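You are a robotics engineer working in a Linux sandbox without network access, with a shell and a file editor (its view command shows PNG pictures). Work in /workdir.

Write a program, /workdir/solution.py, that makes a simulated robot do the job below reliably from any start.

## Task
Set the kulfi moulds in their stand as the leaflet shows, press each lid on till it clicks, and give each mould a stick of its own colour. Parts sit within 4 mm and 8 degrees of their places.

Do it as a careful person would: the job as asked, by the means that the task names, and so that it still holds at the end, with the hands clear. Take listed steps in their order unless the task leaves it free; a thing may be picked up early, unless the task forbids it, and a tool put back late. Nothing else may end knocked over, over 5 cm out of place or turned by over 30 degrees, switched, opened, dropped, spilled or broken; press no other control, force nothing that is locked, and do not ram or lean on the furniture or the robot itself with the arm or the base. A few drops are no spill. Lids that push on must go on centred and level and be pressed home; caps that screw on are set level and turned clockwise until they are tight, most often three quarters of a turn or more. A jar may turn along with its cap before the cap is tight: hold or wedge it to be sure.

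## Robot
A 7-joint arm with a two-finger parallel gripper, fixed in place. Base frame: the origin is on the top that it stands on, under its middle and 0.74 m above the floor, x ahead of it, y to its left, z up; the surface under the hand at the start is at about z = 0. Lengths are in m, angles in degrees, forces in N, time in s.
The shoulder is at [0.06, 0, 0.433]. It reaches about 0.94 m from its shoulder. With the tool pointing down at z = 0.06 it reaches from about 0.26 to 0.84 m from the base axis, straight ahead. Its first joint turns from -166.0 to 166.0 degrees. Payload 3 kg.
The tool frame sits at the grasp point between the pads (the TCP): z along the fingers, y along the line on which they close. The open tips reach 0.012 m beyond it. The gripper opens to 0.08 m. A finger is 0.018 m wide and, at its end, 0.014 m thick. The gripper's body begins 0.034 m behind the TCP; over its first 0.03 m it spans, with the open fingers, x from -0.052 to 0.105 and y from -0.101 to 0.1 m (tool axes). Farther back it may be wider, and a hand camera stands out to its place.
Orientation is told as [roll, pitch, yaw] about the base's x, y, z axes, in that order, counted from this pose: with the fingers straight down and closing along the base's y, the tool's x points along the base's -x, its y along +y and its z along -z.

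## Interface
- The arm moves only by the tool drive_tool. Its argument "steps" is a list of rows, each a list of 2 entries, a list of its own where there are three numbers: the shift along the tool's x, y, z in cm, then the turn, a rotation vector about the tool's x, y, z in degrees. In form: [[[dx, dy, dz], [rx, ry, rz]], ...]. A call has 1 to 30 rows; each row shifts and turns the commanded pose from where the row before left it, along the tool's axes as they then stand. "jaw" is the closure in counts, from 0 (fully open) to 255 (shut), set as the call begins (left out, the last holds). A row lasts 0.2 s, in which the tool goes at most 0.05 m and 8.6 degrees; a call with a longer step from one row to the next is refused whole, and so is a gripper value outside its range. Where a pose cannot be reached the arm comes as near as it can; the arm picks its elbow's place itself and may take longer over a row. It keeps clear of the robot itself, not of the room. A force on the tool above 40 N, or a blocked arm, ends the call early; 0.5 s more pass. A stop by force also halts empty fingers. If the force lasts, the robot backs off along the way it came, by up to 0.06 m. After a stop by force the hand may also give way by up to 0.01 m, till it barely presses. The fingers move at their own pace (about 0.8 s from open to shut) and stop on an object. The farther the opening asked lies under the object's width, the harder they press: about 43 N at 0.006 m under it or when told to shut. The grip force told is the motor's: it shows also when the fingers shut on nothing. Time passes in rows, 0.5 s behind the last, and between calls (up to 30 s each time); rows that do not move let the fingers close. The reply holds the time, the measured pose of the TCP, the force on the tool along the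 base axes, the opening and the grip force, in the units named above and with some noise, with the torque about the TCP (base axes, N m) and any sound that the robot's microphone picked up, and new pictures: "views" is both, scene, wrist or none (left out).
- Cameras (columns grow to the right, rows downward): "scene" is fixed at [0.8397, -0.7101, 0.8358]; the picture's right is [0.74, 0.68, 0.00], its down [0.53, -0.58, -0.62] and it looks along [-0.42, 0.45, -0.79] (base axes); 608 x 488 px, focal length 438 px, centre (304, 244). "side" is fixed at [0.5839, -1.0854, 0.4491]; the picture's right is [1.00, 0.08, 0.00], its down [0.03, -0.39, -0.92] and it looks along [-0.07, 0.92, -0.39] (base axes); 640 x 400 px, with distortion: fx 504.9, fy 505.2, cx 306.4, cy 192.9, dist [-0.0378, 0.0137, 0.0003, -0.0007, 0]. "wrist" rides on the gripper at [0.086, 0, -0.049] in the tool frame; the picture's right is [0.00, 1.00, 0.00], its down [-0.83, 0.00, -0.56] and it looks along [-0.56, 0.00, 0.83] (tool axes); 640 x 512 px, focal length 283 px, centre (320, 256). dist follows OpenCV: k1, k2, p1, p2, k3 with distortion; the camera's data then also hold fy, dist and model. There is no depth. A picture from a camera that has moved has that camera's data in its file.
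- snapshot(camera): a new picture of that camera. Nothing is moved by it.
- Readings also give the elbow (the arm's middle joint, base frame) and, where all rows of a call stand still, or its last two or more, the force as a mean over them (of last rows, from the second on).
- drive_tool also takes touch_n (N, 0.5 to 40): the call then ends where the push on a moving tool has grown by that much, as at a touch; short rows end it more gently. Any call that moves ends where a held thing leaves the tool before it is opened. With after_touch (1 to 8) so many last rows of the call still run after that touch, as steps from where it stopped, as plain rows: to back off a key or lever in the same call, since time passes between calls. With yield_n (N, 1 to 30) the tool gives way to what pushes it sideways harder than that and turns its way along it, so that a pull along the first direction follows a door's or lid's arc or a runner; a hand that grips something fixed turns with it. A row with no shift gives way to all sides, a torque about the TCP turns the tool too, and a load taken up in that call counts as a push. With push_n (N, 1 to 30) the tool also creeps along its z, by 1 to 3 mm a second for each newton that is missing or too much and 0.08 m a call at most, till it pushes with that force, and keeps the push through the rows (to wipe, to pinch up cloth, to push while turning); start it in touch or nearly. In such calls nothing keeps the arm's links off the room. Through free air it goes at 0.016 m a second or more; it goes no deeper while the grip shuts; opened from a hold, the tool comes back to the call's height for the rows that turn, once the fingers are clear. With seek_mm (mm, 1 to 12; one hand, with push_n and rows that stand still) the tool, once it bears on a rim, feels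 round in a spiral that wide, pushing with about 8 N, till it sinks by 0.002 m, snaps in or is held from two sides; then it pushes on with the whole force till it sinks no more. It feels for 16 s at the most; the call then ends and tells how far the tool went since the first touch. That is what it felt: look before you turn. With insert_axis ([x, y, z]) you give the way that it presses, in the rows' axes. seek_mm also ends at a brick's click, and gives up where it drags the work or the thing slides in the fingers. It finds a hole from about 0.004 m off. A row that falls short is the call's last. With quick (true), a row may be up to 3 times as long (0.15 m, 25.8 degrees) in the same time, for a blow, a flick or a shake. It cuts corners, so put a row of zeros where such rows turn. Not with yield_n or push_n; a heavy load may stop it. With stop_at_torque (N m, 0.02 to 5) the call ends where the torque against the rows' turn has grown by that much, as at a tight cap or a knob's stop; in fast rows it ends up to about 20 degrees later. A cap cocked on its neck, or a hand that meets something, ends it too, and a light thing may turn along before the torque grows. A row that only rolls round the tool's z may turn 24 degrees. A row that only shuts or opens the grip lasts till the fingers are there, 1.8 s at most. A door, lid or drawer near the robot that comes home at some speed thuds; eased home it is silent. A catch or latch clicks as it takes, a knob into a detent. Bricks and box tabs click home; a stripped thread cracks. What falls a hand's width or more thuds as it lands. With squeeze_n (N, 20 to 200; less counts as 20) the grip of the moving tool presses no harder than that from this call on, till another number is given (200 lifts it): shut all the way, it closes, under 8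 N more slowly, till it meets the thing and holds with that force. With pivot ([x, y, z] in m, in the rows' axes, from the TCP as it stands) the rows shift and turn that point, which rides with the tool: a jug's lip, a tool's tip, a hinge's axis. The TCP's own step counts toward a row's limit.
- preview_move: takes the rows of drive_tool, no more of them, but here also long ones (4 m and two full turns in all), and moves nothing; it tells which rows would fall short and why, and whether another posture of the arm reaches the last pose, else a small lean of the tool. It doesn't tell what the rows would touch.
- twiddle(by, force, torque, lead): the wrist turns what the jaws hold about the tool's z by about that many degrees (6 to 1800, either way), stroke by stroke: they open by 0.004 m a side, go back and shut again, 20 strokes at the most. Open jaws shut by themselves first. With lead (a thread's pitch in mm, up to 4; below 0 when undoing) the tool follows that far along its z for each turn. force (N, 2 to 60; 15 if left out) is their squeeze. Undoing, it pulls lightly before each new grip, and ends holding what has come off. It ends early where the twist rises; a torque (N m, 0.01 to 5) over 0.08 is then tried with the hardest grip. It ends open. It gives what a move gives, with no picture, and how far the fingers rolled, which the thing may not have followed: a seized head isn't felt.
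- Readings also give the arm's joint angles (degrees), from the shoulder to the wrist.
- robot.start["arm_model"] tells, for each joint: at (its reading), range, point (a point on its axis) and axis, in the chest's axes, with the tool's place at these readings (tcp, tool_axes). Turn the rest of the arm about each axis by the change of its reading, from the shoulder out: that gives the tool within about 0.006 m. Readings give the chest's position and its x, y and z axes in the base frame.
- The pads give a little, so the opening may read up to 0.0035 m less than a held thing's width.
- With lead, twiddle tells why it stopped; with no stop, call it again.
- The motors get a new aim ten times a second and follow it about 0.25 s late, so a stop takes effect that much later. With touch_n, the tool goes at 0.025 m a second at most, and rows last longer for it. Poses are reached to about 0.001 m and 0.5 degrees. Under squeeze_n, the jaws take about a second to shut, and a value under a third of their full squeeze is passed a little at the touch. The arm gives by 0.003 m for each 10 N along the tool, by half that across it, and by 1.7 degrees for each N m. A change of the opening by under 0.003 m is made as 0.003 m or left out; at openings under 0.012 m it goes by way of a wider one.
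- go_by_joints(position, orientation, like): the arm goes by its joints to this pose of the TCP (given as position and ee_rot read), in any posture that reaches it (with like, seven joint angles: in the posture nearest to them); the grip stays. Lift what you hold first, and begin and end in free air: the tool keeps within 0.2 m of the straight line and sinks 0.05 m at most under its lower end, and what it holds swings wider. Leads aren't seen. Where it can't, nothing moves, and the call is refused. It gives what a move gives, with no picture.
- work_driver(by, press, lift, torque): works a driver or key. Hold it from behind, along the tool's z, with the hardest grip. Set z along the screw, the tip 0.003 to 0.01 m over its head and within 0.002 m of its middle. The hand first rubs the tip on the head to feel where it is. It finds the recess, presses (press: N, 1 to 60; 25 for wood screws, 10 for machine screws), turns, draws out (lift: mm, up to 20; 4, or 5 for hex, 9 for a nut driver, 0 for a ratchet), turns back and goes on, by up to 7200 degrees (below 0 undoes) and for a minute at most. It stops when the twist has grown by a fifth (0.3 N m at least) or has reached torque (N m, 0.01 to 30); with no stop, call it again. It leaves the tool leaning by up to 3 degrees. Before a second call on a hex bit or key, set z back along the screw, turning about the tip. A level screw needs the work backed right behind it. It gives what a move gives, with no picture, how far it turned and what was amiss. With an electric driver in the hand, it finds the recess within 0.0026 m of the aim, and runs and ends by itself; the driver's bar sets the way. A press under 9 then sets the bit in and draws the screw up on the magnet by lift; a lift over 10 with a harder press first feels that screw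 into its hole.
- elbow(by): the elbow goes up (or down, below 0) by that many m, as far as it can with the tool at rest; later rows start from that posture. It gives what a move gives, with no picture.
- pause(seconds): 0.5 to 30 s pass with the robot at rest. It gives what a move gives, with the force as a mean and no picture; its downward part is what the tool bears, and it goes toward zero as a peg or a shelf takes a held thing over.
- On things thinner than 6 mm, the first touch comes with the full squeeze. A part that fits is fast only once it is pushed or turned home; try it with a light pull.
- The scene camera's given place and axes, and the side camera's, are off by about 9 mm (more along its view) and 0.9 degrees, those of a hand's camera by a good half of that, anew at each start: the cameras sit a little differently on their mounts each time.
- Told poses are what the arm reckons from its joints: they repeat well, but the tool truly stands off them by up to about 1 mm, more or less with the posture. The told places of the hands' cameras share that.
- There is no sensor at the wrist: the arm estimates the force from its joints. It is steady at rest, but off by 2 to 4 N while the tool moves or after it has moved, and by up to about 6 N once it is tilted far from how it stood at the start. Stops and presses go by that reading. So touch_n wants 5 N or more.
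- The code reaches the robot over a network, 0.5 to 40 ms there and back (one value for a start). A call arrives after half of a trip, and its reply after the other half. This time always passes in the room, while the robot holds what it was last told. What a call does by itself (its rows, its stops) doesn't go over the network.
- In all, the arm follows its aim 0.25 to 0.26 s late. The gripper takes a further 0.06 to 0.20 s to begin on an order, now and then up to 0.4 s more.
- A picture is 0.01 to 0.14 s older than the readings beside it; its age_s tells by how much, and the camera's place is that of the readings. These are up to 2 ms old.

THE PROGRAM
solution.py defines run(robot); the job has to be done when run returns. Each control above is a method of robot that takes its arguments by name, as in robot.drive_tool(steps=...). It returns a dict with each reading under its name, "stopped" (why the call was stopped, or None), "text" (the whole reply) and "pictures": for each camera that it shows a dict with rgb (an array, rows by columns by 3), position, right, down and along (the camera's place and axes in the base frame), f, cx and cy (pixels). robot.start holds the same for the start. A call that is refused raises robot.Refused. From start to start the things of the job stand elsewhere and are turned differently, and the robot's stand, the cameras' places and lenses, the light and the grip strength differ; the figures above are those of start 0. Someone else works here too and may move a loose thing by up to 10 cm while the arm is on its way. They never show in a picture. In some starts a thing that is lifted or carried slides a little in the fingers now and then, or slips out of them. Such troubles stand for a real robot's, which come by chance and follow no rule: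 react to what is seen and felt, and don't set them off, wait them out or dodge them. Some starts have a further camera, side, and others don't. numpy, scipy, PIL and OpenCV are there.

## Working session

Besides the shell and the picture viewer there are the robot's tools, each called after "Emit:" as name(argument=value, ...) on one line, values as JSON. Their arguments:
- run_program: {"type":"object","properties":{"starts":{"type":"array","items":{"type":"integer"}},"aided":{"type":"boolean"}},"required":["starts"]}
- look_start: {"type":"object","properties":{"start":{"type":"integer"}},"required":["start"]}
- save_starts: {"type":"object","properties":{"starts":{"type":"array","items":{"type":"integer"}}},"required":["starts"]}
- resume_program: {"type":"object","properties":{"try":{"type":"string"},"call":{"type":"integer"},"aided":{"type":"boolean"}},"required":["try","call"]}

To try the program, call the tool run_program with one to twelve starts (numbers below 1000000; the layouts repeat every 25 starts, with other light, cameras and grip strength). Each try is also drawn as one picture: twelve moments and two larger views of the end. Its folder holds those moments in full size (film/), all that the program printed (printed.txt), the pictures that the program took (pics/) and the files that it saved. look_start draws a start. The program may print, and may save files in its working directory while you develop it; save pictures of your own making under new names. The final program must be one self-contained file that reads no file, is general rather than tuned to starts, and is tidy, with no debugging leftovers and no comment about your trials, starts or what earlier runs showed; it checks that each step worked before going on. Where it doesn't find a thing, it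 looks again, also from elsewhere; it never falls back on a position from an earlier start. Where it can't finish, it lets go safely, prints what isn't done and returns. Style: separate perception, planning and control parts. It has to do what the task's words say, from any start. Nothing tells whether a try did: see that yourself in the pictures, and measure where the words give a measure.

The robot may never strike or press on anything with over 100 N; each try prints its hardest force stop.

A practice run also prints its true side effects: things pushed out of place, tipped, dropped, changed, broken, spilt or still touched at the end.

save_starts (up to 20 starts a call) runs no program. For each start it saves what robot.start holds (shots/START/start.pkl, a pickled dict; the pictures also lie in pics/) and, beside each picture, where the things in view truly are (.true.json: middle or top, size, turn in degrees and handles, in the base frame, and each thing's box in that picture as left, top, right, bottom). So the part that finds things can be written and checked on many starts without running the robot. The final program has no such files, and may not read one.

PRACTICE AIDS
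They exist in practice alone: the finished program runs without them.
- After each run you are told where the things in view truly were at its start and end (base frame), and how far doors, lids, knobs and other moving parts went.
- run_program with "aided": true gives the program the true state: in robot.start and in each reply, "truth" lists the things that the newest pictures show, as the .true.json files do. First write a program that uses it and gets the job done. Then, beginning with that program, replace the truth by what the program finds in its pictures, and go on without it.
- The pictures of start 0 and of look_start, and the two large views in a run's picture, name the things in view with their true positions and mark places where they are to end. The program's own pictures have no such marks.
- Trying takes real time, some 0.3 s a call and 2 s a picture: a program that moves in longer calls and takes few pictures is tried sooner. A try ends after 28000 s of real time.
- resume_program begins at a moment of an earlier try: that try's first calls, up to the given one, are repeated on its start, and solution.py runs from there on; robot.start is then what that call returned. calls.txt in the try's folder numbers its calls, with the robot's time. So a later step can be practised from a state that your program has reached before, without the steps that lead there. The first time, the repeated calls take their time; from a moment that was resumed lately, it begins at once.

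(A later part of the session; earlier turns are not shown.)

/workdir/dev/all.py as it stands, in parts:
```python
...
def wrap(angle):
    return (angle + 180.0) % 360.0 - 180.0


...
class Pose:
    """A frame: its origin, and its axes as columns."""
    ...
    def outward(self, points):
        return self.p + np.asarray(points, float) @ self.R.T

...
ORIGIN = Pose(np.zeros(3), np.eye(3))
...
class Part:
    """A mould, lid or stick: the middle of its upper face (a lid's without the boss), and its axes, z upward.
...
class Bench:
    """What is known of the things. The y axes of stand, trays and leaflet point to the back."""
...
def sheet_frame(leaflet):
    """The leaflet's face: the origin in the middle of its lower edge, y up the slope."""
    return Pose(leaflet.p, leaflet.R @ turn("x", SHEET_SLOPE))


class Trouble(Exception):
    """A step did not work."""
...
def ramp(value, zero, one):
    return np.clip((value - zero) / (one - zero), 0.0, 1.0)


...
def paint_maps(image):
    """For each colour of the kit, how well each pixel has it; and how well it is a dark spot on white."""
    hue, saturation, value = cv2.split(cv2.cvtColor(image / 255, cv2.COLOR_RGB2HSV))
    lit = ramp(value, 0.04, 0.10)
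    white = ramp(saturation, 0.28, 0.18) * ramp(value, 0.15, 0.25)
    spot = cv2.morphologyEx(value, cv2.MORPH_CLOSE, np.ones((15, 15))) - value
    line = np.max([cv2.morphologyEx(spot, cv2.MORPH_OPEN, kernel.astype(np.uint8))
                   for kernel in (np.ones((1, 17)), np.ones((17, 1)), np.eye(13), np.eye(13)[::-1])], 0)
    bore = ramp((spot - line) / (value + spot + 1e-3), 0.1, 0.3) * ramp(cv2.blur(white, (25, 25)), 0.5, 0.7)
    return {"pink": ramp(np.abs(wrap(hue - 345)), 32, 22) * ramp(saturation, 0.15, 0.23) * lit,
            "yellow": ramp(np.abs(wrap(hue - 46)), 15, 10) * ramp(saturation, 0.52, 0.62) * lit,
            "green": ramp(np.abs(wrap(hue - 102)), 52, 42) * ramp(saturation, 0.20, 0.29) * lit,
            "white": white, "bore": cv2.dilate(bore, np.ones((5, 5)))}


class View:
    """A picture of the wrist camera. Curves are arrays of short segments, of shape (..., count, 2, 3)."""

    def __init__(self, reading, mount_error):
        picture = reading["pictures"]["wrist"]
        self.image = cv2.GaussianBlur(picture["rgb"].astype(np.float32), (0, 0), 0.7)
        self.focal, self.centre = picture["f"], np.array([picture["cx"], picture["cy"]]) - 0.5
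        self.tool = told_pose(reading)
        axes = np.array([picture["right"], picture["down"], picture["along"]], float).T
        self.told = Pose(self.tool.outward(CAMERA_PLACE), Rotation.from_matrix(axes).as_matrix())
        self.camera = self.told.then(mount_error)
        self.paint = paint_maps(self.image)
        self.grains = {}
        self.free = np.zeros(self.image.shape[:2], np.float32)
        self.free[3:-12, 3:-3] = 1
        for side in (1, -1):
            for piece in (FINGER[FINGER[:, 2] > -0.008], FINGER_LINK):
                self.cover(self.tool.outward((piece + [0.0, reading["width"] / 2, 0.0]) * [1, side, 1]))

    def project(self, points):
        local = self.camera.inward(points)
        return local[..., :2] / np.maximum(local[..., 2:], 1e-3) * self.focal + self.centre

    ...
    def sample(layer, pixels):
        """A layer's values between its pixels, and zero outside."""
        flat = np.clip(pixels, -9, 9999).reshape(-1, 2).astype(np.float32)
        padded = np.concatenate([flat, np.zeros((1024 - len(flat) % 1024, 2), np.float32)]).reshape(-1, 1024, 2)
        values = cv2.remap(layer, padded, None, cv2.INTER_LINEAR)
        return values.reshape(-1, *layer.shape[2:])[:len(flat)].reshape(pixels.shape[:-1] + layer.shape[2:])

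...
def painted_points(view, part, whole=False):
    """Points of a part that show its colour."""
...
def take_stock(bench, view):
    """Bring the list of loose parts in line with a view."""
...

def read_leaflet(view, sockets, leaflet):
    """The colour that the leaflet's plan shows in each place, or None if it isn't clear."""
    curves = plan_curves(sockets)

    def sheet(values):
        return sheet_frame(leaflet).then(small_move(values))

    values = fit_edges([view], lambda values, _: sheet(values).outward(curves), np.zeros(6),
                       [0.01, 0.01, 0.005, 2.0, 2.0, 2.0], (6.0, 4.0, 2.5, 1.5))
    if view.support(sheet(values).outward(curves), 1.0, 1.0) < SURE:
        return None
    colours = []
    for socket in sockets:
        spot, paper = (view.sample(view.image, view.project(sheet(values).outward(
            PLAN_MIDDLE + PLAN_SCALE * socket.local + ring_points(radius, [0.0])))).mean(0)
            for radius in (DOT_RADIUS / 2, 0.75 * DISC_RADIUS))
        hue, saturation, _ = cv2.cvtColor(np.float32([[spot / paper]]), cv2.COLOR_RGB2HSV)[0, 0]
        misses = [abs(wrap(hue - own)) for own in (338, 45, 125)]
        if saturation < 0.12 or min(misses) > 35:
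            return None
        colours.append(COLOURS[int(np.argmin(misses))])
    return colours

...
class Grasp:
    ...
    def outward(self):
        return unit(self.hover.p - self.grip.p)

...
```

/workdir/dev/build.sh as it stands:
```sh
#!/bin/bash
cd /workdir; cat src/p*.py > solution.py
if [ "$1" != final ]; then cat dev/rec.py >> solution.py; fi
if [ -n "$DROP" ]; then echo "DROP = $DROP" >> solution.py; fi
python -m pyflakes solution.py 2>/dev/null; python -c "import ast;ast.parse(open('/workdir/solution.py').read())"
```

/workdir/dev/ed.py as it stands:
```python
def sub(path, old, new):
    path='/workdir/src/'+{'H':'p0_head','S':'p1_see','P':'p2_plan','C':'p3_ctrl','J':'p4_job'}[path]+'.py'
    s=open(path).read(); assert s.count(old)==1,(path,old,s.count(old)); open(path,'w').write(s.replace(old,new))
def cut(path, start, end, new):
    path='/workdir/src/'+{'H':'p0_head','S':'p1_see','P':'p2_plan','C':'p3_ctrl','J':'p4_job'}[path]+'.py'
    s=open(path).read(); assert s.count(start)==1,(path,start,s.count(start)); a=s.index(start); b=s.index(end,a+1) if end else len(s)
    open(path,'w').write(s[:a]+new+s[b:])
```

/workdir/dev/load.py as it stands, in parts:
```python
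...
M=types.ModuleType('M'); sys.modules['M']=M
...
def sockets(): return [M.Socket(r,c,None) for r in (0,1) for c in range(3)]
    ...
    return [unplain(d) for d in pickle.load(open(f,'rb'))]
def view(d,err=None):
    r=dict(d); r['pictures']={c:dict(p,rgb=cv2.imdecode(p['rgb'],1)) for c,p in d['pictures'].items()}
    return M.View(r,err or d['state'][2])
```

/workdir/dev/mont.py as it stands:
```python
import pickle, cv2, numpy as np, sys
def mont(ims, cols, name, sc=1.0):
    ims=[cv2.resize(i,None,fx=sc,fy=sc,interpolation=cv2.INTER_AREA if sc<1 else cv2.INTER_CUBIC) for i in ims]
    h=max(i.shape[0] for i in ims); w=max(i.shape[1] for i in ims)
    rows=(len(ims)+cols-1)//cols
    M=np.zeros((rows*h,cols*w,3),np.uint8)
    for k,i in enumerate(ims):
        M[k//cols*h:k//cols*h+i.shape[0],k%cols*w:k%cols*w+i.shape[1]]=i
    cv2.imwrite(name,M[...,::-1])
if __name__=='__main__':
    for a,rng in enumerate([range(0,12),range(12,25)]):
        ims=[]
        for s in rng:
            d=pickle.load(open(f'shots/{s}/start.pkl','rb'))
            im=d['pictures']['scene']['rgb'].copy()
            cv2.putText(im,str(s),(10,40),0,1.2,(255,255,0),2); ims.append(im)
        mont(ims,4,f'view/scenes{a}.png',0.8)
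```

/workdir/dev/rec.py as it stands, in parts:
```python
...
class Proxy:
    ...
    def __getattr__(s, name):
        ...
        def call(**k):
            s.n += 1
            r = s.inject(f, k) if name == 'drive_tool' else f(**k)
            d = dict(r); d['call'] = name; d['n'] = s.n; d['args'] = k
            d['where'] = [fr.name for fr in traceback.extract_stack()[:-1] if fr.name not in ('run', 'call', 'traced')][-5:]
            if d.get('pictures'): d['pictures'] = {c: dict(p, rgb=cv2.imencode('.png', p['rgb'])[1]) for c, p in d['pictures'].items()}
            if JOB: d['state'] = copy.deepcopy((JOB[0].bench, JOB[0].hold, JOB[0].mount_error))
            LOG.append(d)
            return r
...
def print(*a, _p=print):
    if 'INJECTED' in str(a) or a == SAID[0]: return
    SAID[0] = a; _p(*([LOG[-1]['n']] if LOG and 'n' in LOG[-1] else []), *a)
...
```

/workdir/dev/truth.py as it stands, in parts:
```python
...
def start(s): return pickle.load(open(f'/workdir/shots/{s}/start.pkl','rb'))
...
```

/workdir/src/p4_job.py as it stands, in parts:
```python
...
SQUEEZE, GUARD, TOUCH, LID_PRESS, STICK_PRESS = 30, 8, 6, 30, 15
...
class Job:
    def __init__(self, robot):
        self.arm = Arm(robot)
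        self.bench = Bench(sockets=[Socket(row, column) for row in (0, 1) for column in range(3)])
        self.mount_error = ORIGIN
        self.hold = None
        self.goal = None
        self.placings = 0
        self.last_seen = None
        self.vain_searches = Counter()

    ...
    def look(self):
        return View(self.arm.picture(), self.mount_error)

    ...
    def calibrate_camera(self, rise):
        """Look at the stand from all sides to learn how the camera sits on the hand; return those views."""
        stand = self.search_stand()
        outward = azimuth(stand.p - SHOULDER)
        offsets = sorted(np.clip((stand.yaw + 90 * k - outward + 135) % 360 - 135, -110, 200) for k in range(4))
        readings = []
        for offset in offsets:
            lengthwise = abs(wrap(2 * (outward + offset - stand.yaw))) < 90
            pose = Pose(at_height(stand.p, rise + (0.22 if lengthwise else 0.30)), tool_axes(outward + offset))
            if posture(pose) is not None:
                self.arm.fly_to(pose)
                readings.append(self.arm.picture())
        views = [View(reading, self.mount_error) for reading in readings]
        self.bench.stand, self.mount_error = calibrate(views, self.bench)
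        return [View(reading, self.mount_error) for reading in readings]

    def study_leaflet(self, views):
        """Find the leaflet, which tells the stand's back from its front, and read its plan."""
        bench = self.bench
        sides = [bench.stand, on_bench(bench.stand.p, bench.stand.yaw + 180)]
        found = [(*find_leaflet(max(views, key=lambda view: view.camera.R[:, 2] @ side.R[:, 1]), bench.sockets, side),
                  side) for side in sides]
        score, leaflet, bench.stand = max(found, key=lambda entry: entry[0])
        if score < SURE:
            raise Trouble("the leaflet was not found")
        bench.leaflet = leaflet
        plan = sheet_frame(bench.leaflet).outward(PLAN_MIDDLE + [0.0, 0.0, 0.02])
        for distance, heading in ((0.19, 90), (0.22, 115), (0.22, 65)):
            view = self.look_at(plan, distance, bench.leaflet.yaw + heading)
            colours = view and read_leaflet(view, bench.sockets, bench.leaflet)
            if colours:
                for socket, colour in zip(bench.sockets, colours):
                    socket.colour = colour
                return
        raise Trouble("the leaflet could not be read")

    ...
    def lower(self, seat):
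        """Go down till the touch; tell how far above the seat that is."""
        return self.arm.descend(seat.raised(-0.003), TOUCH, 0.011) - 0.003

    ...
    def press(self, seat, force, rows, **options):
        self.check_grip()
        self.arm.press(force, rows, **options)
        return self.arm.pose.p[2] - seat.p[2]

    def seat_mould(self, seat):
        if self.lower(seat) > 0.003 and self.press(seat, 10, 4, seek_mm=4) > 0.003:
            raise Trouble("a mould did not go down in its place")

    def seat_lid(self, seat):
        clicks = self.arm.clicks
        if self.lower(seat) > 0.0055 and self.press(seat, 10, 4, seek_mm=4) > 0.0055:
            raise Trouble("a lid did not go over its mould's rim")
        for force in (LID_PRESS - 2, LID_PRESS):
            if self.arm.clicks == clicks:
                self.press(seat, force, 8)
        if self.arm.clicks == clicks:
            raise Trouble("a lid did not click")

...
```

View /workdir/view/a.png

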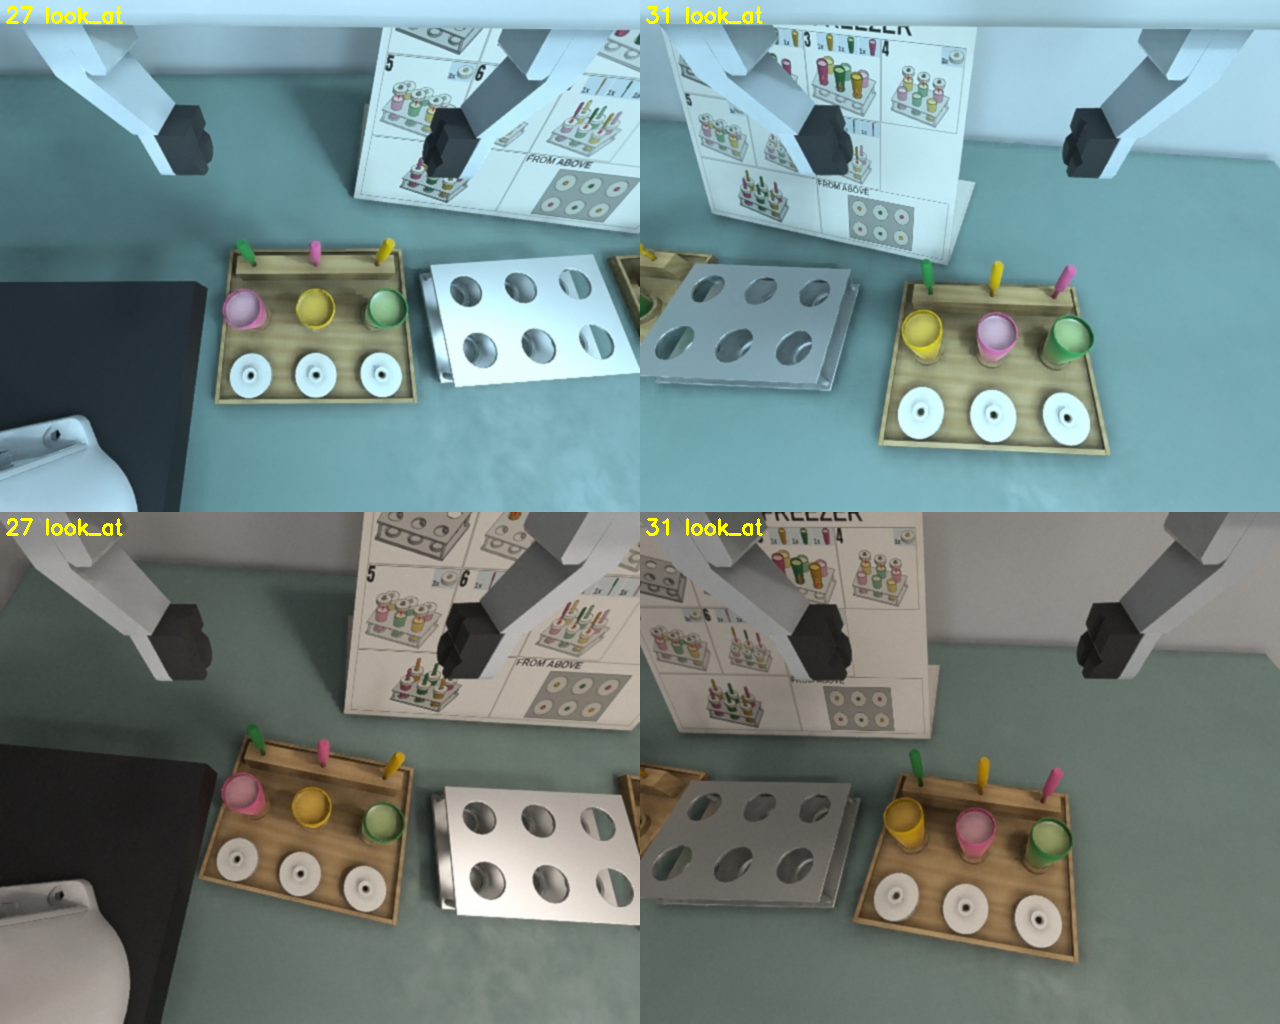

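```bash
cd /workdir/dev && cat > wb.py <<'EOF'
from load import *
import glob
def hsv(rgb): return cv2.cvtColor(np.float32(np.clip(rgb,0,None)/255).reshape(-1,1,3),cv2.COLOR_RGB2HSV).reshape(-1,3)
def runs():
    for f in sorted(glob.glob('/tmp/h_*.pkl')):
        *ds,parts,st,lf,err=pickle.load(open(f,'rb'))
        yield f[7:-4],[view(d,M.Pose(*err)) for d in ds],parts,M.Pose(*st),M.Pose(*lf)
def paper(v,lf):
    g=np.mgrid[-.2:.2:.005,.005:.15:.005,0:1].reshape(3,-1).T
    px=v.project(M.sheet_frame(lf).outward(g)); ok=v.sample(v.free,px)>.99
    c=v.sample(v.image,px)[ok]
    return (np.median(c,0),ok.mean()) if ok.mean()>.15 else (None,0)
if __name__=='__main__':
  for name,vs,parts,st,lf in runs():
    P=[paper(v,lf) for v in vs[1:]]; P=np.array([p for p,n in P if p is not None]); w=np.median(P/P[:,1:2],0); sd=(P/P[:,1:2]).std(0)
    strip=np.median(np.concatenate([v.image[-10:-2,200:440].reshape(-1,3) for v in vs]),0)
    S={}
    for k,c,top in parts:
        p=M.Part(k,c,top)
        for v in vs[6:10]:
            px=v.project(M.painted_points(v,p))
            if (v.sample(v.free,px)>.99).all() and np.linalg.norm(v.camera.p-top)<.42: S.setdefault(c,[]).append(v.sample(v.image,px))
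    o=''
    for c in ('yellow','green','pink','white'):
        if c in S:
            x=np.concatenate(S[c]); a,b=hsv(x),hsv(x/w); h=lambda a:np.median((a[:,0]+(c=='pink')*180)%360)
            o+=' | %s %3.0f>%3.0f s%.2f>%.2f'%(c[0],h(a),h(b),np.median(a[:,1]),np.median(b[:,1]))
    print(name[-3:],'paper',np.round(w[[0,2]],2),'G%.0f max%.0f'%(np.median(P[:,1]),P.max()),'sd%.2f'%sd.max(),'strip',np.round(strip[[0,2]]/strip[1],2),o)
EOF
python wb.py
```

```text
200 paper [1.01 0.98] G204 max221 sd0.00 strip [1. 1.]  | y  46> 46 s0.85>0.84 | g 119>122 s0.47>0.47 | p 158>156 s0.50>0.50 | w 238>227 s0.01>0.03
203 paper [0.97 1.01] G204 max216 sd0.00 strip [0.93 1.05]  | y  47> 45 s0.77>0.78 | g 126>122 s0.41>0.42 | p 154>156 s0.46>0.47 | w 198>204 s0.04>0.02
214 paper [1.01 0.93] G184 max210 sd0.00 strip [0.95 0.96]  | y  45> 46 s0.84>0.83 | g 109>114 s0.49>0.47 | p 164>158 s0.51>0.50 | w  50>166 s0.08>0.01
201 paper [1.   0.95] G165 max173 sd0.00 strip [0.98 0.97]  | y  45> 46 s0.85>0.84 | g 120>124 s0.50>0.48 | p 160>156 s0.52>0.51 | w  52>240 s0.05>0.01
209 paper [1.06 0.93] G193 max224 sd0.00 strip [1.03 0.97]  | y  43> 46 s0.85>0.83 | g 102>111 s0.48>0.45 | p 164>156 s0.50>0.47 | w  32>215 s0.08>0.04
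302 paper [1.02 0.94] G159 max201 sd0.00 strip [0.99 0.95]  | y  45> 46 s0.88>0.87 | g 115>122 s0.48>0.45 | p 162>156 s0.53>0.52 | w  49>217 s0.07>0.01
305 paper [1.03 0.95] G159 max178 sd0.00 strip [1.   0.97]  | y  44> 45 s0.87>0.86 | g 120>125 s0.50>0.50 | p 162>156 s0.53>0.51 | w  41>202 s0.07>0.01
306 paper [1.   0.95] G195 max216 sd0.00 strip [0.98 0.98]  | y  47> 46 s0.82>0.81 | g 121>125 s0.50>0.49 | p 160>156 s0.50>0.50 | w  63>251 s0.04>0.01
307 paper [1.03 0.97] G188 max198 sd0.00 strip [1.   0.99]  | y  44> 46 s0.87>0.86 | g 124>128 s0.51>0.52 | p 161>157 s0.53>0.52 | w  26>220 s0.03>0.03
318 paper [1.04 0.93] G159 max179 sd0.00 strip [1.02 0.96]  | y  43> 45 s0.86>0.85 | g 114>122 s0.50>0.50 | p 165>158 s0.53>0.51 | w  35>224 s0.10>0.02
322 paper [0.99 0.94] G212 max222 sd0.00 strip [0.93 0.97]  | y  45> 44 s0.81>0.80 | g 104>108 s0.45>0.43 | p 162>157 s0.48>0.48 | w  65>245 s0.05>0.01
323 paper [0.92 0.99] G166 max192 sd0.00 strip [0.9  1.02]  | y  51> 45 s0.81>0.83 | g 129>124 s0.50>0.46 | p 153>157 s0.46>0.50 | w 182>218 s0.09>0.02
324 paper [1.01 0.96] G173 max193 sd0.00 strip [0.9  0.98]  | y  45> 45 s0.81>0.81 | g 109>114 s0.44>0.42 | p 162>158 s0.48>0.48 | w  52>218 s0.03>0.02
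401 paper [1.02 0.93] G190 max212 sd0.00 strip [1.01 0.96]  | y  45> 46 s0.86>0.84 | g 115>122 s0.50>0.49 | p 162>156 s0.52>0.51 | w  45>209 s0.08>0.01
403 paper [1.   0.96] G116 max137 sd0.01 strip [0.95 0.99]  | y  45> 44 s0.80>0.79 | g 115>118 s0.47>0.45 | p 160>157 s0.49>0.49 | w 118>226 s0.02>0.03
408 paper [1.   0.97] G184 max200 sd0.00 strip [0.91 0.98]  | y  45> 45 s0.83>0.83 | g 114>117 s0.48>0.46 | p 160>157 s0.50>0.50 | w  76>209 s0.03>0.02
410 paper [1.   0.96] G163 max172 sd0.00 strip [0.98 0.99]  | y  45> 45 s0.85>0.84 | g 115>119 s0.50>0.49 | p 160>157 s0.50>0.50 | w  60>218 s0.04>0.01
412 paper [1.03 0.99] G169 max194 sd0.00 strip [1.   1.03]  | y  43> 45 s0.84>0.83 | g 109>112 s0.43>0.43 | p 158>156 s0.51>0.49 | w 341>219 s0.02>0.02
416 paper [0.99 0.97] G192 max201 sd0.00 strip [0.97 0.99]  | y  46> 45 s0.84>0.84 | g 116>117 s0.46>0.45 | p 158>157 s0.49>0.50 | w 160>223 s0.02>0.03
502 paper [1.03 0.95] G174 max193 sd0.00 strip [1.01 0.97]  | y  45> 46 s0.86>0.84 | g 116>123 s0.49>0.48 | p 161>155 s0.52>0.50 | w  41>198 s0.07>0.01
505 paper [1.09 0.92] G163 max189 sd0.01 strip [1.07 0.94]  | y  41> 45 s0.87>0.85 | g 105>119 s0.51>0.47 | p 166>158 s0.55>0.51 | w  30>103 s0.16>0.01
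511 paper [1.02 0.95] G158 max179 sd0.00 strip [1.01 0.96]  | y  44> 45 s0.87>0.86 | g 115>121 s0.51>0.49 | p 162>158 s0.53>0.52 | w  42> 74 s0.08>0.01
517 paper [1.02 0.94] G179 max211 sd0.00 strip [1.   0.99]  | y  45> 46 s0.89>0.88 | g 123>128 s0.53>0.53 | p 162>156 s0.53>0.52 | w  40>215 s0.07>0.02
600 paper [1.02 0.96] G176 max197 sd0.01 strip [0.99 0.98]  | y  45> 45 s0.84>0.84 | g 113>118 s0.46>0.45 | p 160>157 s0.50>0.49 | w  32>235 s0.03>0.02
601 paper [1.01 0.94] G179 max191 sd0.00 strip [1.01 0.97]  | y  45> 46 s0.84>0.83 | g 118>124 s0.48>0.46 | p 161>155 s0.52>0.51 | w  49>186 s0.07>0.01
603 paper [0.83 1.04] G206 max234 sd0.00 strip [0.8  1.08]  | y  58> 44 s0.73>0.78 | g 134>111 s0.62>0.56 | p 138>158 s0.33>0.44 | w 190> 95 s0.20>0.02
604 paper [1.02 0.95] G191 max208 sd0.00 strip [0.95 0.98]  | y  44> 45 s0.79>0.77 | g 114>120 s0.47>0.46 | p 161>157 s0.47>0.46 | w  42>226 s0.04>0.03
608 paper [1.04 0.93] G182 max209 sd0.00 strip [1.02 0.95]  | y  43> 45 s0.81>0.79 | g 102>111 s0.49>0.45 | p 165>157 s0.50>0.48 | w  38>224 s0.10>0.01
610 paper [1.01 0.96] G162 max177 sd0.00 strip [0.98 0.99]  | y  45> 45 s0.86>0.86 | g 119>122 s0.50>0.48 | p 160>157 s0.52>0.52 | w  48>225 s0.04>0.01
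612 paper [1.05 0.93] G157 max177 sd0.00 strip [0.95 0.92]  | y  43> 45 s0.88>0.86 | g  95>107 s0.47>0.43 | p 165>158 s0.52>0.50 | w  34>241 s0.12>0.01
613 paper [1.   0.95] G191 max201 sd0.00 strip [0.98 0.98]  | y  46> 45 s0.83>0.82 | g 103>108 s0.45>0.42 | p 162>157 s0.49>0.49 | w  62>238 s0.05>0.02
615 paper [1.05 0.92] G159 max208 sd0.00 strip [1.03 0.94]  | y  44> 46 s0.88>0.87 | g 117>125 s0.51>0.50 | p 165>157 s0.53>0.51 | w  37>226 s0.11>0.01
616 paper [0.96 1.03] G185 max205 sd0.00 strip [0.93 1.04]  | y  47> 45 s0.82>0.83 | g 123>117 s0.41>0.42 | p 152>156 s0.48>0.50 | w 209>221 s0.09>0.03
619 paper [1.01 0.97] G184 max217 sd0.00 strip [1.   0.97]  | y  45> 46 s0.82>0.81 | g 111>114 s0.46>0.44 | p 162>159 s0.50>0.49 | w  49>167 s0.04>0.01
621 paper [1.03 0.93] G159 max182 sd0.00 strip [0.99 0.96]  | y  44> 45 s0.84>0.83 | g 107>114 s0.48>0.44 | p 164>157 s0.50>0.49 | w  45>218 s0.06>0.04
```

```bash
cd /workdir/dev && sed -n '/def study_leaflet/,/def survey(self)/p' ../src/p4_job.py && cat > e10.py <<'EOF'
from ed import *
sub('S','''    def __init__(self, reading, mount_error):
        picture = reading["pictures"]["wrist"]
        self.image = cv2.GaussianBlur(picture["rgb"].astype(np.float32), (0, 0), 0.7)''','''    def __init__(self, reading, mount_error, tint):
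        picture = reading["pictures"]["wrist"]
        balanced = np.minimum(picture["rgb"] / tint, 255 / max(tint))
        self.image = cv2.GaussianBlur(balanced.astype(np.float32), (0, 0), 0.7)''')
sub('S','white = ramp(saturation, 0.28, 0.18)','white = ramp(saturation, 0.25, 0.15)')
sub('S','wrap(hue - 345)','wrap(hue - 341)')
sub('S','ramp(np.abs(wrap(hue - 46)), 15, 10) * ramp(saturation, 0.52, 0.62)','ramp(np.abs(wrap(hue - 46)), 15, 10) * ramp(saturation, 0.50, 0.60)')
sub('S','ramp(np.abs(wrap(hue - 102)), 52, 42) * ramp(saturation, 0.20, 0.29)','ramp(np.abs(wrap(hue - 110)), 46, 36) * ramp(saturation, 0.18, 0.27)')
sub('S','def read_leaflet(','''def paper_tint(views, leaflet):
    """The colour that the light and the camera give to white, as the leaflet's paper shows it."""
    face = sheet_frame(leaflet).outward(np.mgrid[-0.2:0.2:0.005, 0.005:0.15:0.005, 0:1].reshape(3, -1).T)
    pixels = np.concatenate([view.sample(view.image, view.project(face))[view.sample(view.free, view.project(face)) > 0]
                             for view in views])
    pixels = pixels[np.argsort(pixels.max(1))]
    pixels = pixels[:max(len(pixels) // 10, np.searchsorted(pixels.max(1), 245))]
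    return np.median(pixels / np.maximum(pixels[:, 1:2], 1), 0)


def read_leaflet(''')
sub('J','''        self.mount_error = ORIGIN
''','''        self.mount_error, self.tint = ORIGIN, np.ones(3)
''')
sub('J','return View(self.arm.picture(), self.mount_error)','return View(self.arm.picture(), self.mount_error, self.tint)')
sub('J','views = [View(reading, self.mount_error) for','views = [View(reading, self.mount_error, self.tint) for')
sub('J','return [View(reading, self.mount_error) for','return [View(reading, self.mount_error, self.tint) for')
sub('J','''        bench.leaflet = leaflet
''','''        bench.leaflet, self.tint = leaflet, self.tint * paper_tint(views, leaflet)
''')
cut('J','    def seat_mould(self, seat):','        for force in (LID_PRESS','''    def ease_in(self, seat, near):
        """Whether the part gets this near to its seat: by lowering, else by a light push, else by feeling round."""
        return self.lower(seat) < near or self.press(seat, 8, 12) < near or self.press(seat, 10, 4, seek_mm=4) < near

    def seat_mould(self, seat):
        if not self.ease_in(seat, 0.003):
            raise Trouble("a mould did not go down in its place")

    def seat_lid(self, seat):
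        clicks = self.arm.clicks
        if not self.ease_in(seat, 0.0055):
            raise Trouble("a lid did not go over its mould's rim")
''')
EOF
python e10.py
sed -i 's/JOB\[0\].hold, JOB\[0\].mount_error))/JOB[0].hold, JOB[0].mount_error)); d["tint"] = JOB[0].tint/' rec.py; grep -n tint rec.py
sed -i "s/return M.View(r,err or d\['state'\]\[2\])/return M.View(r,err or d['state'][2],d.get('tint',np.ones(3)) if tint is None else tint)/; s/def view(d,err=None):/def view(d,err=None,tint=None):/" load.py; tail -4 load.py
cat > t26.py <<'EOF'
from load import *
import glob
for f in sorted(glob.glob('/tmp/h_*.pkl')):
    *ds,parts,st,lf,err=pickle.load(open(f,'rb')); err=M.Pose(*err); st=M.Pose(*st); lf=M.Pose(*lf)
    cal=[d for d in ds if 'calibrate_camera' in d['where'] and 'search_stand' not in d['where']]
    tint=M.paper_tint([view(d,err) for d in cal],lf); o=[]
    for t in (np.ones(3),tint):
        b=M.Bench(stand=st,leaflet=lf,sockets=sockets()); n=[]
        for d in [d for d in ds if 'survey_parts' in d['where']][:3]:
            v=view(d,err,t); M.take_stock(b,v); n.append(len(b.loose))
        from collections import Counter
        c=Counter((p.kind,p.colour) for p in b.loose); o.append((n,[k for k,x in c.items() if x!=(6 if k[0]=='lid' else 2)]))
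    print(f[-7:-4],tint.round(2),o,flush=True)
EOF
timeout 560 python t26.py
```

```text
    def study_leaflet(self, views):
        """Find the leaflet, which tells the stand's back from its front, and read its plan."""
        bench = self.bench
        sides = [bench.stand, on_bench(bench.stand.p, bench.stand.yaw + 180)]
        found = [(*find_leaflet(max(views, key=lambda view: view.camera.R[:, 2] @ side.R[:, 1]), bench.sockets, side),
                  side) for side in sides]
        score, leaflet, bench.stand = max(found, key=lambda entry: entry[0])
        if score < SURE:
            raise Trouble("the leaflet was not found")
        bench.leaflet = leaflet
        plan = sheet_frame(bench.leaflet).outward(PLAN_MIDDLE + [0.0, 0.0, 0.02])
        for distance, heading in ((0.19, 90), (0.22, 115), (0.22, 65)):
            view = self.look_at(plan, distance, bench.leaflet.yaw + heading)
            colours = view and read_leaflet(view, bench.sockets, bench.leaflet)
            if colours:
                for socket, colour in zip(bench.sockets, colours):
                    socket.colour = colour
                return
        raise Trouble("the leaflet could not be read")

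    def survey_parts(self):
        """Look to both sides of the stand, and farther round it while parts are missing."""
        bench = self.bench
        for count, (x, y, heading) in enumerate(SURVEY_SPOTS):
            if count < 2 or bench.lacking():
                view = self.look_at(bench.stand.outward([x, y, 0.04]), 0.34, bench.stand.yaw + heading)
                if view is not None:
                    take_stock(bench, view)
        bench.trays = find_trays(bench)
        for part in bench.loose:
            part.doubtful = astray(bench, part)

    def survey(self):
33:            if JOB: d['state'] = copy.deepcopy((JOB[0].bench, JOB[0].hold, JOB[0].mount_error)); d["tint"] = JOB[0].tint
    return [unplain(d) for d in pickle.load(open(f,'rb'))]
def view(d,err=None,tint=None):
    r=dict(d); r['pictures']={c:dict(p,rgb=cv2.imdecode(p['rgb'],1)) for c,p in d['pictures'].items()}
    return M.View(r,err or d['state'][2],d.get('tint',np.ones(3)) if tint is None else tint)
200 [1.01 1.   0.98] [([11, 18], []), ([11, 18], [])]
203 [0.97 1.   1.01] [([9, 18], []), ([9, 18], [])]
214 [1.01 1.   0.93] [([9, 17], [('stick', 'green')]), ([9, 17], [('stick', 'green')])]
201 [1.01 1.   0.95] [([9, 18], []), ([9, 18], [])]
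209 [1.05 1.   0.93] [([9, 18], []), ([9, 18], [])]
302 [1.02 1.   0.94] [([8, 17], [('stick', 'yellow')]), ([8, 17], [('stick', 'yellow')])]
305 [1.03 1.   0.95] [([9, 17, 18], []), ([9, 17, 18], [])]
306 [1.   1.   0.95] [([9, 18], []), ([9, 18], [])]
307 [1.03 1.   0.97] [([8, 17, 18], []), ([8, 17, 18], [])]
318 [1.05 1.   0.93] [([9, 18], []), ([9, 18], [])]
322 [1.   1.   0.94] [([9, 18], []), ([9, 18], [])]
323 [0.92 1.   0.99] [([8, 17], [('stick', 'yellow')]), ([8, 17], [('stick', 'yellow')])]
324 [1.01 1.   0.96] [([9, 18], []), ([9, 18], [])]
401 [1.03 1.   0.93] [([9, 18], []), ([9, 18], [])]
403 [0.99 1.   0.97] [([9, 18], []), ([9, 18], [])]
408 [1.   1.   0.96] [([9, 18], []), ([9, 18], [])]
410 [1.   1.   0.96] [([9, 18], []), ([9, 18], [])]
412 [1.03 1.   0.99] [([9, 18], []), ([9, 18], [])]
416 [0.99 1.   0.98] [([12, 18], []), ([12, 18], [])]
502 [1.03 1.   0.95] [([8, 17], [('stick', 'yellow')]), ([8, 17], [('stick', 'yellow')])]
505 [1.09 1.   0.91] [([9, 17, 18], []), ([9, 17, 18], [])]
511 [1.02 1.   0.94] [([9, 18], []), ([9, 18], [])]
517 [1.02 1.   0.95] [([8, 17, 18], []), ([8, 17, 18], [])]
600 [1.02 1.   0.96] [([12, 18], []), ([12, 18], [])]
601 [1.01 1.   0.94] [([9, 18], []), ([9, 18], [])]
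603 [0.83 1.   1.05] [([6, 15, 15], [('lid', 'white')]), ([9, 18, 18], [])]
604 [1.02 1.   0.95] [([9, 16, 17], [('lid', 'white')]), ([9, 16, 17], [('lid', 'white')])]
608 [1.04 1.   0.93] [([9, 18], []), ([9, 18], [])]
610 [1.01 1.   0.96] [([9, 18], []), ([9, 18], [])]
612 [1.06 1.   0.93] [([9, 18], []), ([9, 18], [])]
613 [1.   1.   0.95] [([9, 18], []), ([9, 18], [])]
615 [1.05 1.   0.92] [([8, 17, 18], []), ([8, 17, 18], [])]
616 [0.96 1.   1.03] [([12, 18], []), ([12, 18], [])]
619 [1.01 1.   0.96] [([9, 18], []), ([9, 18], [])]
621 [1.03 1.   0.94] [([9, 18], []), ([9, 18], [])]
```

Emit:
save_starts(starts=[700,701,702,703,704,705,706,707,708,709,710,711,712,713,714,715,716,717,718,719])

```text
shots/700: start.pkl, pics/000_scene.true.json, pics/000_wrist.true.json, pics/000_side.true.json
shots/701: start.pkl, pics/000_scene.true.json, pics/000_wrist.true.json, pics/000_side.true.json
shots/702: start.pkl, pics/000_scene.true.json, pics/000_wrist.true.json, pics/000_side.true.json
shots/703: start.pkl, pics/000_scene.true.json, pics/000_wrist.true.json, pics/000_side.true.json
shots/704: start.pkl, pics/000_scene.true.json, pics/000_wrist.true.json, pics/000_side.true.json
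shots/705: start.pkl, pics/000_scene.true.json, pics/000_wrist.true.json, pics/000_side.true.json
shots/706: start.pkl, pics/000_scene.true.json, pics/000_wrist.true.json, pics/000_side.true.json
shots/707: start.pkl, pics/000_scene.true.json, pics/000_wrist.true.json, pics/000_side.true.json
shots/708: start.pkl, pics/000_scene.true.json, pics/000_wrist.true.json, pics/000_side.true.json
shots/709: start.pkl, pics/000_scene.true.json, pics/000_wrist.true.json, pics/000_side.true.json
shots/710: start.pkl, pics/000_scene.true.json, pics/000_wrist.true.json, pics/000_side.true.json
shots/711: start.pkl, pics/000_scene.true.json, pics/000_wrist.true.json, pics/000_side.true.json
shots/712: start.pkl, pics/000_scene.true.json, pics/000_wrist.true.json, pics/000_side.true.json
shots/713: start.pkl, pics/000_scene.true.json, pics/000_wrist.true.json, pics/000_side.true.json
shots/714: start.pkl, pics/000_scene.true.json, pics/000_wrist.true.json, pics/000_side.true.json
shots/715: start.pkl, pics/000_scene.true.json, pics/000_wrist.true.json, pics/000_side.true.json
shots/716: start.pkl, pics/000_scene.true.json, pics/000_wrist.true.json, pics/000_side.true.json
shots/717: start.pkl, pics/000_scene.true.json, pics/000_wrist.true.json, pics/000_side.true.json
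shots/718: start.pkl, pics/000_scene.true.json, pics/000_wrist.true.json, pics/000_side.true.json
shots/719: start.pkl, pics/000_scene.true.json, pics/000_wrist.true.json, pics/000_side.true.json
```

Emit:
save_starts(starts=[720,721,722,723,724,725,726,727,728,729,730,731,732,733,734,735,736,737,738,739])

```text
shots/720: start.pkl, pics/000_scene.true.json, pics/000_wrist.true.json, pics/000_side.true.json
shots/721: start.pkl, pics/000_scene.true.json, pics/000_wrist.true.json, pics/000_side.true.json
shots/722: start.pkl, pics/000_scene.true.json, pics/000_wrist.true.json, pics/000_side.true.json
shots/723: start.pkl, pics/000_scene.true.json, pics/000_wrist.true.json, pics/000_side.true.json
shots/724: start.pkl, pics/000_scene.true.json, pics/000_wrist.true.json, pics/000_side.true.json
shots/725: start.pkl, pics/000_scene.true.json, pics/000_wrist.true.json, pics/000_side.true.json
shots/726: start.pkl, pics/000_scene.true.json, pics/000_wrist.true.json, pics/000_side.true.json
shots/727: start.pkl, pics/000_scene.true.json, pics/000_wrist.true.json, pics/000_side.true.json
shots/728: start.pkl, pics/000_scene.true.json, pics/000_wrist.true.json, pics/000_side.true.json
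shots/729: start.pkl, pics/000_scene.true.json, pics/000_wrist.true.json, pics/000_side.true.json
shots/730: start.pkl, pics/000_scene.true.json, pics/000_wrist.true.json, pics/000_side.true.json
shots/731: start.pkl, pics/000_scene.true.json, pics/000_wrist.true.json, pics/000_side.true.json
shots/732: start.pkl, pics/000_scene.true.json, pics/000_wrist.true.json, pics/000_side.true.json
shots/733: start.pkl, pics/000_scene.true.json, pics/000_wrist.true.json, pics/000_side.true.json
shots/734: start.pkl, pics/000_scene.true.json, pics/000_wrist.true.json, pics/000_side.true.json
shots/735: start.pkl, pics/000_scene.true.json, pics/000_wrist.true.json, pics/000_side.true.json
shots/736: start.pkl, pics/000_scene.true.json, pics/000_wrist.true.json, pics/000_side.true.json
shots/737: start.pkl, pics/000_scene.true.json, pics/000_wrist.true.json, pics/000_side.true.json
shots/738: start.pkl, pics/000_scene.true.json, pics/000_wrist.true.json, pics/000_side.true.json
shots/739: start.pkl, pics/000_scene.true.json, pics/000_wrist.true.json, pics/000_side.true.json
```

Emit:
save_starts(starts=[740,741,742,743,744,745,746,747,748,749,750,751,752,753,754,755,756,757,758,759])

```text
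shots/740: start.pkl, pics/000_scene.true.json, pics/000_wrist.true.json, pics/000_side.true.json
shots/741: start.pkl, pics/000_scene.true.json, pics/000_wrist.true.json, pics/000_side.true.json
shots/742: start.pkl, pics/000_scene.true.json, pics/000_wrist.true.json, pics/000_side.true.json
shots/743: start.pkl, pics/000_scene.true.json, pics/000_wrist.true.json, pics/000_side.true.json
shots/744: start.pkl, pics/000_scene.true.json, pics/000_wrist.true.json, pics/000_side.true.json
shots/745: start.pkl, pics/000_scene.true.json, pics/000_wrist.true.json, pics/000_side.true.json
shots/746: start.pkl, pics/000_scene.true.json, pics/000_wrist.true.json, pics/000_side.true.json
shots/747: start.pkl, pics/000_scene.true.json, pics/000_wrist.true.json, pics/000_side.true.json
shots/748: start.pkl, pics/000_scene.true.json, pics/000_wrist.true.json, pics/000_side.true.json
shots/749: start.pkl, pics/000_scene.true.json, pics/000_wrist.true.json, pics/000_side.true.json
shots/750: start.pkl, pics/000_scene.true.json, pics/000_wrist.true.json, pics/000_side.true.json
shots/751: start.pkl, pics/000_scene.true.json, pics/000_wrist.true.json, pics/000_side.true.json
shots/752: start.pkl, pics/000_scene.true.json, pics/000_wrist.true.json, pics/000_side.true.json
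shots/753: start.pkl, pics/000_scene.true.json, pics/000_wrist.true.json, pics/000_side.true.json
shots/754: start.pkl, pics/000_scene.true.json, pics/000_wrist.true.json, pics/000_side.true.json
shots/755: start.pkl, pics/000_scene.true.json, pics/000_wrist.true.json, pics/000_side.true.json
shots/756: start.pkl, pics/000_scene.true.json, pics/000_wrist.true.json, pics/000_side.true.json
shots/757: start.pkl, pics/000_scene.true.json, pics/000_wrist.true.json, pics/000_side.true.json
shots/758: start.pkl, pics/000_scene.true.json, pics/000_wrist.true.json, pics/000_side.true.json
shots/759: start.pkl, pics/000_scene.true.json, pics/000_wrist.true.json, pics/000_side.true.json
```

Emit:
save_starts(starts=[760,761,762,763,764,765,766,767,768,769,770,771,772,773,774,775,776,777,778,779])

```text
shots/760: start.pkl, pics/000_scene.true.json, pics/000_wrist.true.json, pics/000_side.true.json
shots/761: start.pkl, pics/000_scene.true.json, pics/000_wrist.true.json, pics/000_side.true.json
shots/762: start.pkl, pics/000_scene.true.json, pics/000_wrist.true.json, pics/000_side.true.json
shots/763: start.pkl, pics/000_scene.true.json, pics/000_wrist.true.json, pics/000_side.true.json
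shots/764: start.pkl, pics/000_scene.true.json, pics/000_wrist.true.json, pics/000_side.true.json
shots/765: start.pkl, pics/000_scene.true.json, pics/000_wrist.true.json, pics/000_side.true.json
shots/766: start.pkl, pics/000_scene.true.json, pics/000_wrist.true.json, pics/000_side.true.json
shots/767: start.pkl, pics/000_scene.true.json, pics/000_wrist.true.json, pics/000_side.true.json
shots/768: start.pkl, pics/000_scene.true.json, pics/000_wrist.true.json, pics/000_side.true.json
shots/769: start.pkl, pics/000_scene.true.json, pics/000_wrist.true.json, pics/000_side.true.json
shots/770: start.pkl, pics/000_scene.true.json, pics/000_wrist.true.json, pics/000_side.true.json
shots/771: start.pkl, pics/000_scene.true.json, pics/000_wrist.true.json, pics/000_side.true.json
shots/772: start.pkl, pics/000_scene.true.json, pics/000_wrist.true.json, pics/000_side.true.json
shots/773: start.pkl, pics/000_scene.true.json, pics/000_wrist.true.json, pics/000_side.true.json
shots/774: start.pkl, pics/000_scene.true.json, pics/000_wrist.true.json, pics/000_side.true.json
shots/775: start.pkl, pics/000_scene.true.json, pics/000_wrist.true.json, pics/000_side.true.json
shots/776: start.pkl, pics/000_scene.true.json, pics/000_wrist.true.json, pics/000_side.true.json
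shots/777: start.pkl, pics/000_scene.true.json, pics/000_wrist.true.json, pics/000_side.true.json
shots/778: start.pkl, pics/000_scene.true.json, pics/000_wrist.true.json, pics/000_side.true.json
shots/779: start.pkl, pics/000_scene.true.json, pics/000_wrist.true.json, pics/000_side.true.json
```

Emit:
save_starts(starts=[780,781,782,783,784,785,786,787,788,789,790,791,792,793,794,795,796,797,798,799])

```text
shots/780: start.pkl, pics/000_scene.true.json, pics/000_wrist.true.json, pics/000_side.true.json
shots/781: start.pkl, pics/000_scene.true.json, pics/000_wrist.true.json, pics/000_side.true.json
shots/782: start.pkl, pics/000_scene.true.json, pics/000_wrist.true.json, pics/000_side.true.json
shots/783: start.pkl, pics/000_scene.true.json, pics/000_wrist.true.json, pics/000_side.true.json
shots/784: start.pkl, pics/000_scene.true.json, pics/000_wrist.true.json, pics/000_side.true.json
shots/785: start.pkl, pics/000_scene.true.json, pics/000_wrist.true.json, pics/000_side.true.json
shots/786: start.pkl, pics/000_scene.true.json, pics/000_wrist.true.json, pics/000_side.true.json
shots/787: start.pkl, pics/000_scene.true.json, pics/000_wrist.true.json, pics/000_side.true.json
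shots/788: start.pkl, pics/000_scene.true.json, pics/000_wrist.true.json, pics/000_side.true.json
shots/789: start.pkl, pics/000_scene.true.json, pics/000_wrist.true.json, pics/000_side.true.json
shots/790: start.pkl, pics/000_scene.true.json, pics/000_wrist.true.json, pics/000_side.true.json
shots/791: start.pkl, pics/000_scene.true.json, pics/000_wrist.true.json, pics/000_side.true.json
shots/792: start.pkl, pics/000_scene.true.json, pics/000_wrist.true.json, pics/000_side.true.json
shots/793: start.pkl, pics/000_scene.true.json, pics/000_wrist.true.json, pics/000_side.true.json
shots/794: start.pkl, pics/000_scene.true.json, pics/000_wrist.true.json, pics/000_side.true.json
shots/795: start.pkl, pics/000_scene.true.json, pics/000_wrist.true.json, pics/000_side.true.json
shots/796: start.pkl, pics/000_scene.true.json, pics/000_wrist.true.json, pics/000_side.true.json
shots/797: start.pkl, pics/000_scene.true.json, pics/000_wrist.true.json, pics/000_side.true.json
shots/798: start.pkl, pics/000_scene.true.json, pics/000_wrist.true.json, pics/000_side.true.json
shots/799: start.pkl, pics/000_scene.true.json, pics/000_wrist.true.json, pics/000_side.true.json
```

```bash
cd /workdir/dev; cat > harsh.py <<'EOF'
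import pickle,glob,numpy as np,cv2
from mont import mont
R=[]
for f in glob.glob('/workdir/shots/*/start.pkl'):
    s=int(f.split('/')[-2]); p=pickle.load(open(f,'rb'))['pictures']['wrist']; im=p['rgb'].astype(np.float32)
    strip=im[-14:-2,200:440]; m=np.median(strip.reshape(-1,3),0); g=im.mean(2)
    res=g-cv2.GaussianBlur(g,(0,0),1.2); noise=1.48*np.median(np.abs(res))
    gr=lambda s:np.percentile(np.hypot(*np.gradient(cv2.GaussianBlur(g,(0,0),s) if s else g))[300:460,100:540],99.5)
    R.append((s,m[0]/m[1],m[2]/m[1],m[1],np.median(g),(im.max(2)>250).mean(),noise,gr(0)/gr(2),p['f']))
R=np.array(R); print(len(R)); pick=[]
for k,n in enumerate(['R/G','B/G','strip','median','clip','noise','sharp','f'],1):
    o=R[np.argsort(R[:,k])]; print(n,'med %.2f'%np.median(R[:,k]),'low',[(int(a[0]),round(float(a[k]),2)) for a in o[:4]],'high',[(int(a[0]),round(float(a[k]),2)) for a in o[::-1][:4]])
    pick+=[int(o[0,0]),int(o[-1,0])] if k in(1,2,4) else [int(o[-1,0])] if k in (5,6) else [int(o[0,0])] if k in (3,7) else []
ims=[]
for s in dict.fromkeys(pick):
    im=np.ascontiguousarray(pickle.load(open('/workdir/shots/%d/start.pkl'%s,'rb'))['pictures']['wrist']['rgb'][::-1,::-1]); cv2.putText(im,str(s),(5,50),0,1.5,(255,255,0),3); ims.append(im)
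mont(ims,4,'/workdir/view/a.png',.5)
EOF
python harsh.py
```

```text
140
R/G med 1.01 low [(20, 0.86), (767, 0.88), (786, 0.89), (707, 0.94)] high [(779, 1.41), (716, 1.35), (708, 1.32), (16, 1.31)]
B/G med 0.97 low [(716, 0.77), (771, 0.79), (779, 0.8), (758, 0.82)] high [(767, 1.06), (31, 1.05), (730, 1.05), (3, 1.04)]
strip med 140.50 low [(745, 43.0), (716, 48.0), (22, 54.0), (19, 54.0)] high [(757, 219.0), (6, 217.0), (736, 200.0), (25, 195.0)]
median med 130.00 low [(745, 99.33), (739, 101.67), (725, 105.0), (767, 107.67)] high [(12, 183.33), (757, 159.33), (704, 156.67), (779, 153.33)]
clip med 0.00 low [(776, 0.0), (781, 0.0), (730, 0.0), (784, 0.0)] high [(12, 0.18), (791, 0.11), (704, 0.08), (25, 0.06)]
noise med 1.31 low [(761, 0.63), (705, 0.67), (10, 0.68), (721, 0.71)] high [(728, 2.49), (760, 2.47), (20, 2.46), (766, 2.42)]
sharp med 2.82 low [(6, 1.89), (10, 1.98), (761, 2.01), (766, 2.03)] high [(710, 5.14), (23, 4.58), (32, 4.46), (760, 4.21)]
f med 283.10 low [(753, 283.1), (776, 283.1), (3, 283.1), (779, 283.1)] high [(34, 283.1), (28, 283.1), (788, 283.1), (798, 283.1)]
```

View /workdir/view/a.png

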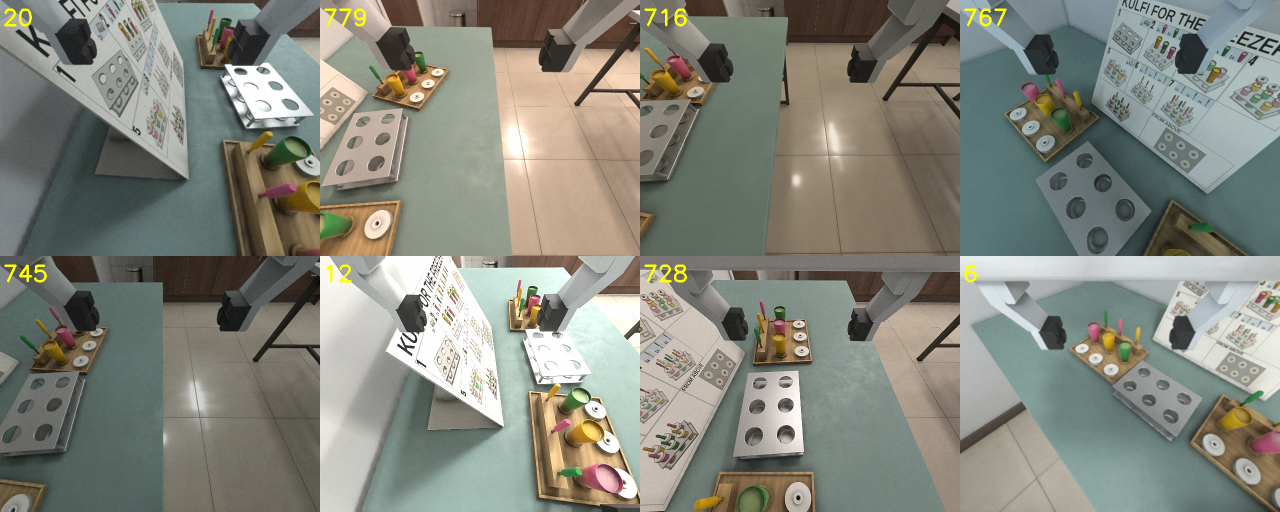

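```bash
cd /workdir; dev/build.sh; cp -r src bak/src_023
```

```text
(no output)
```

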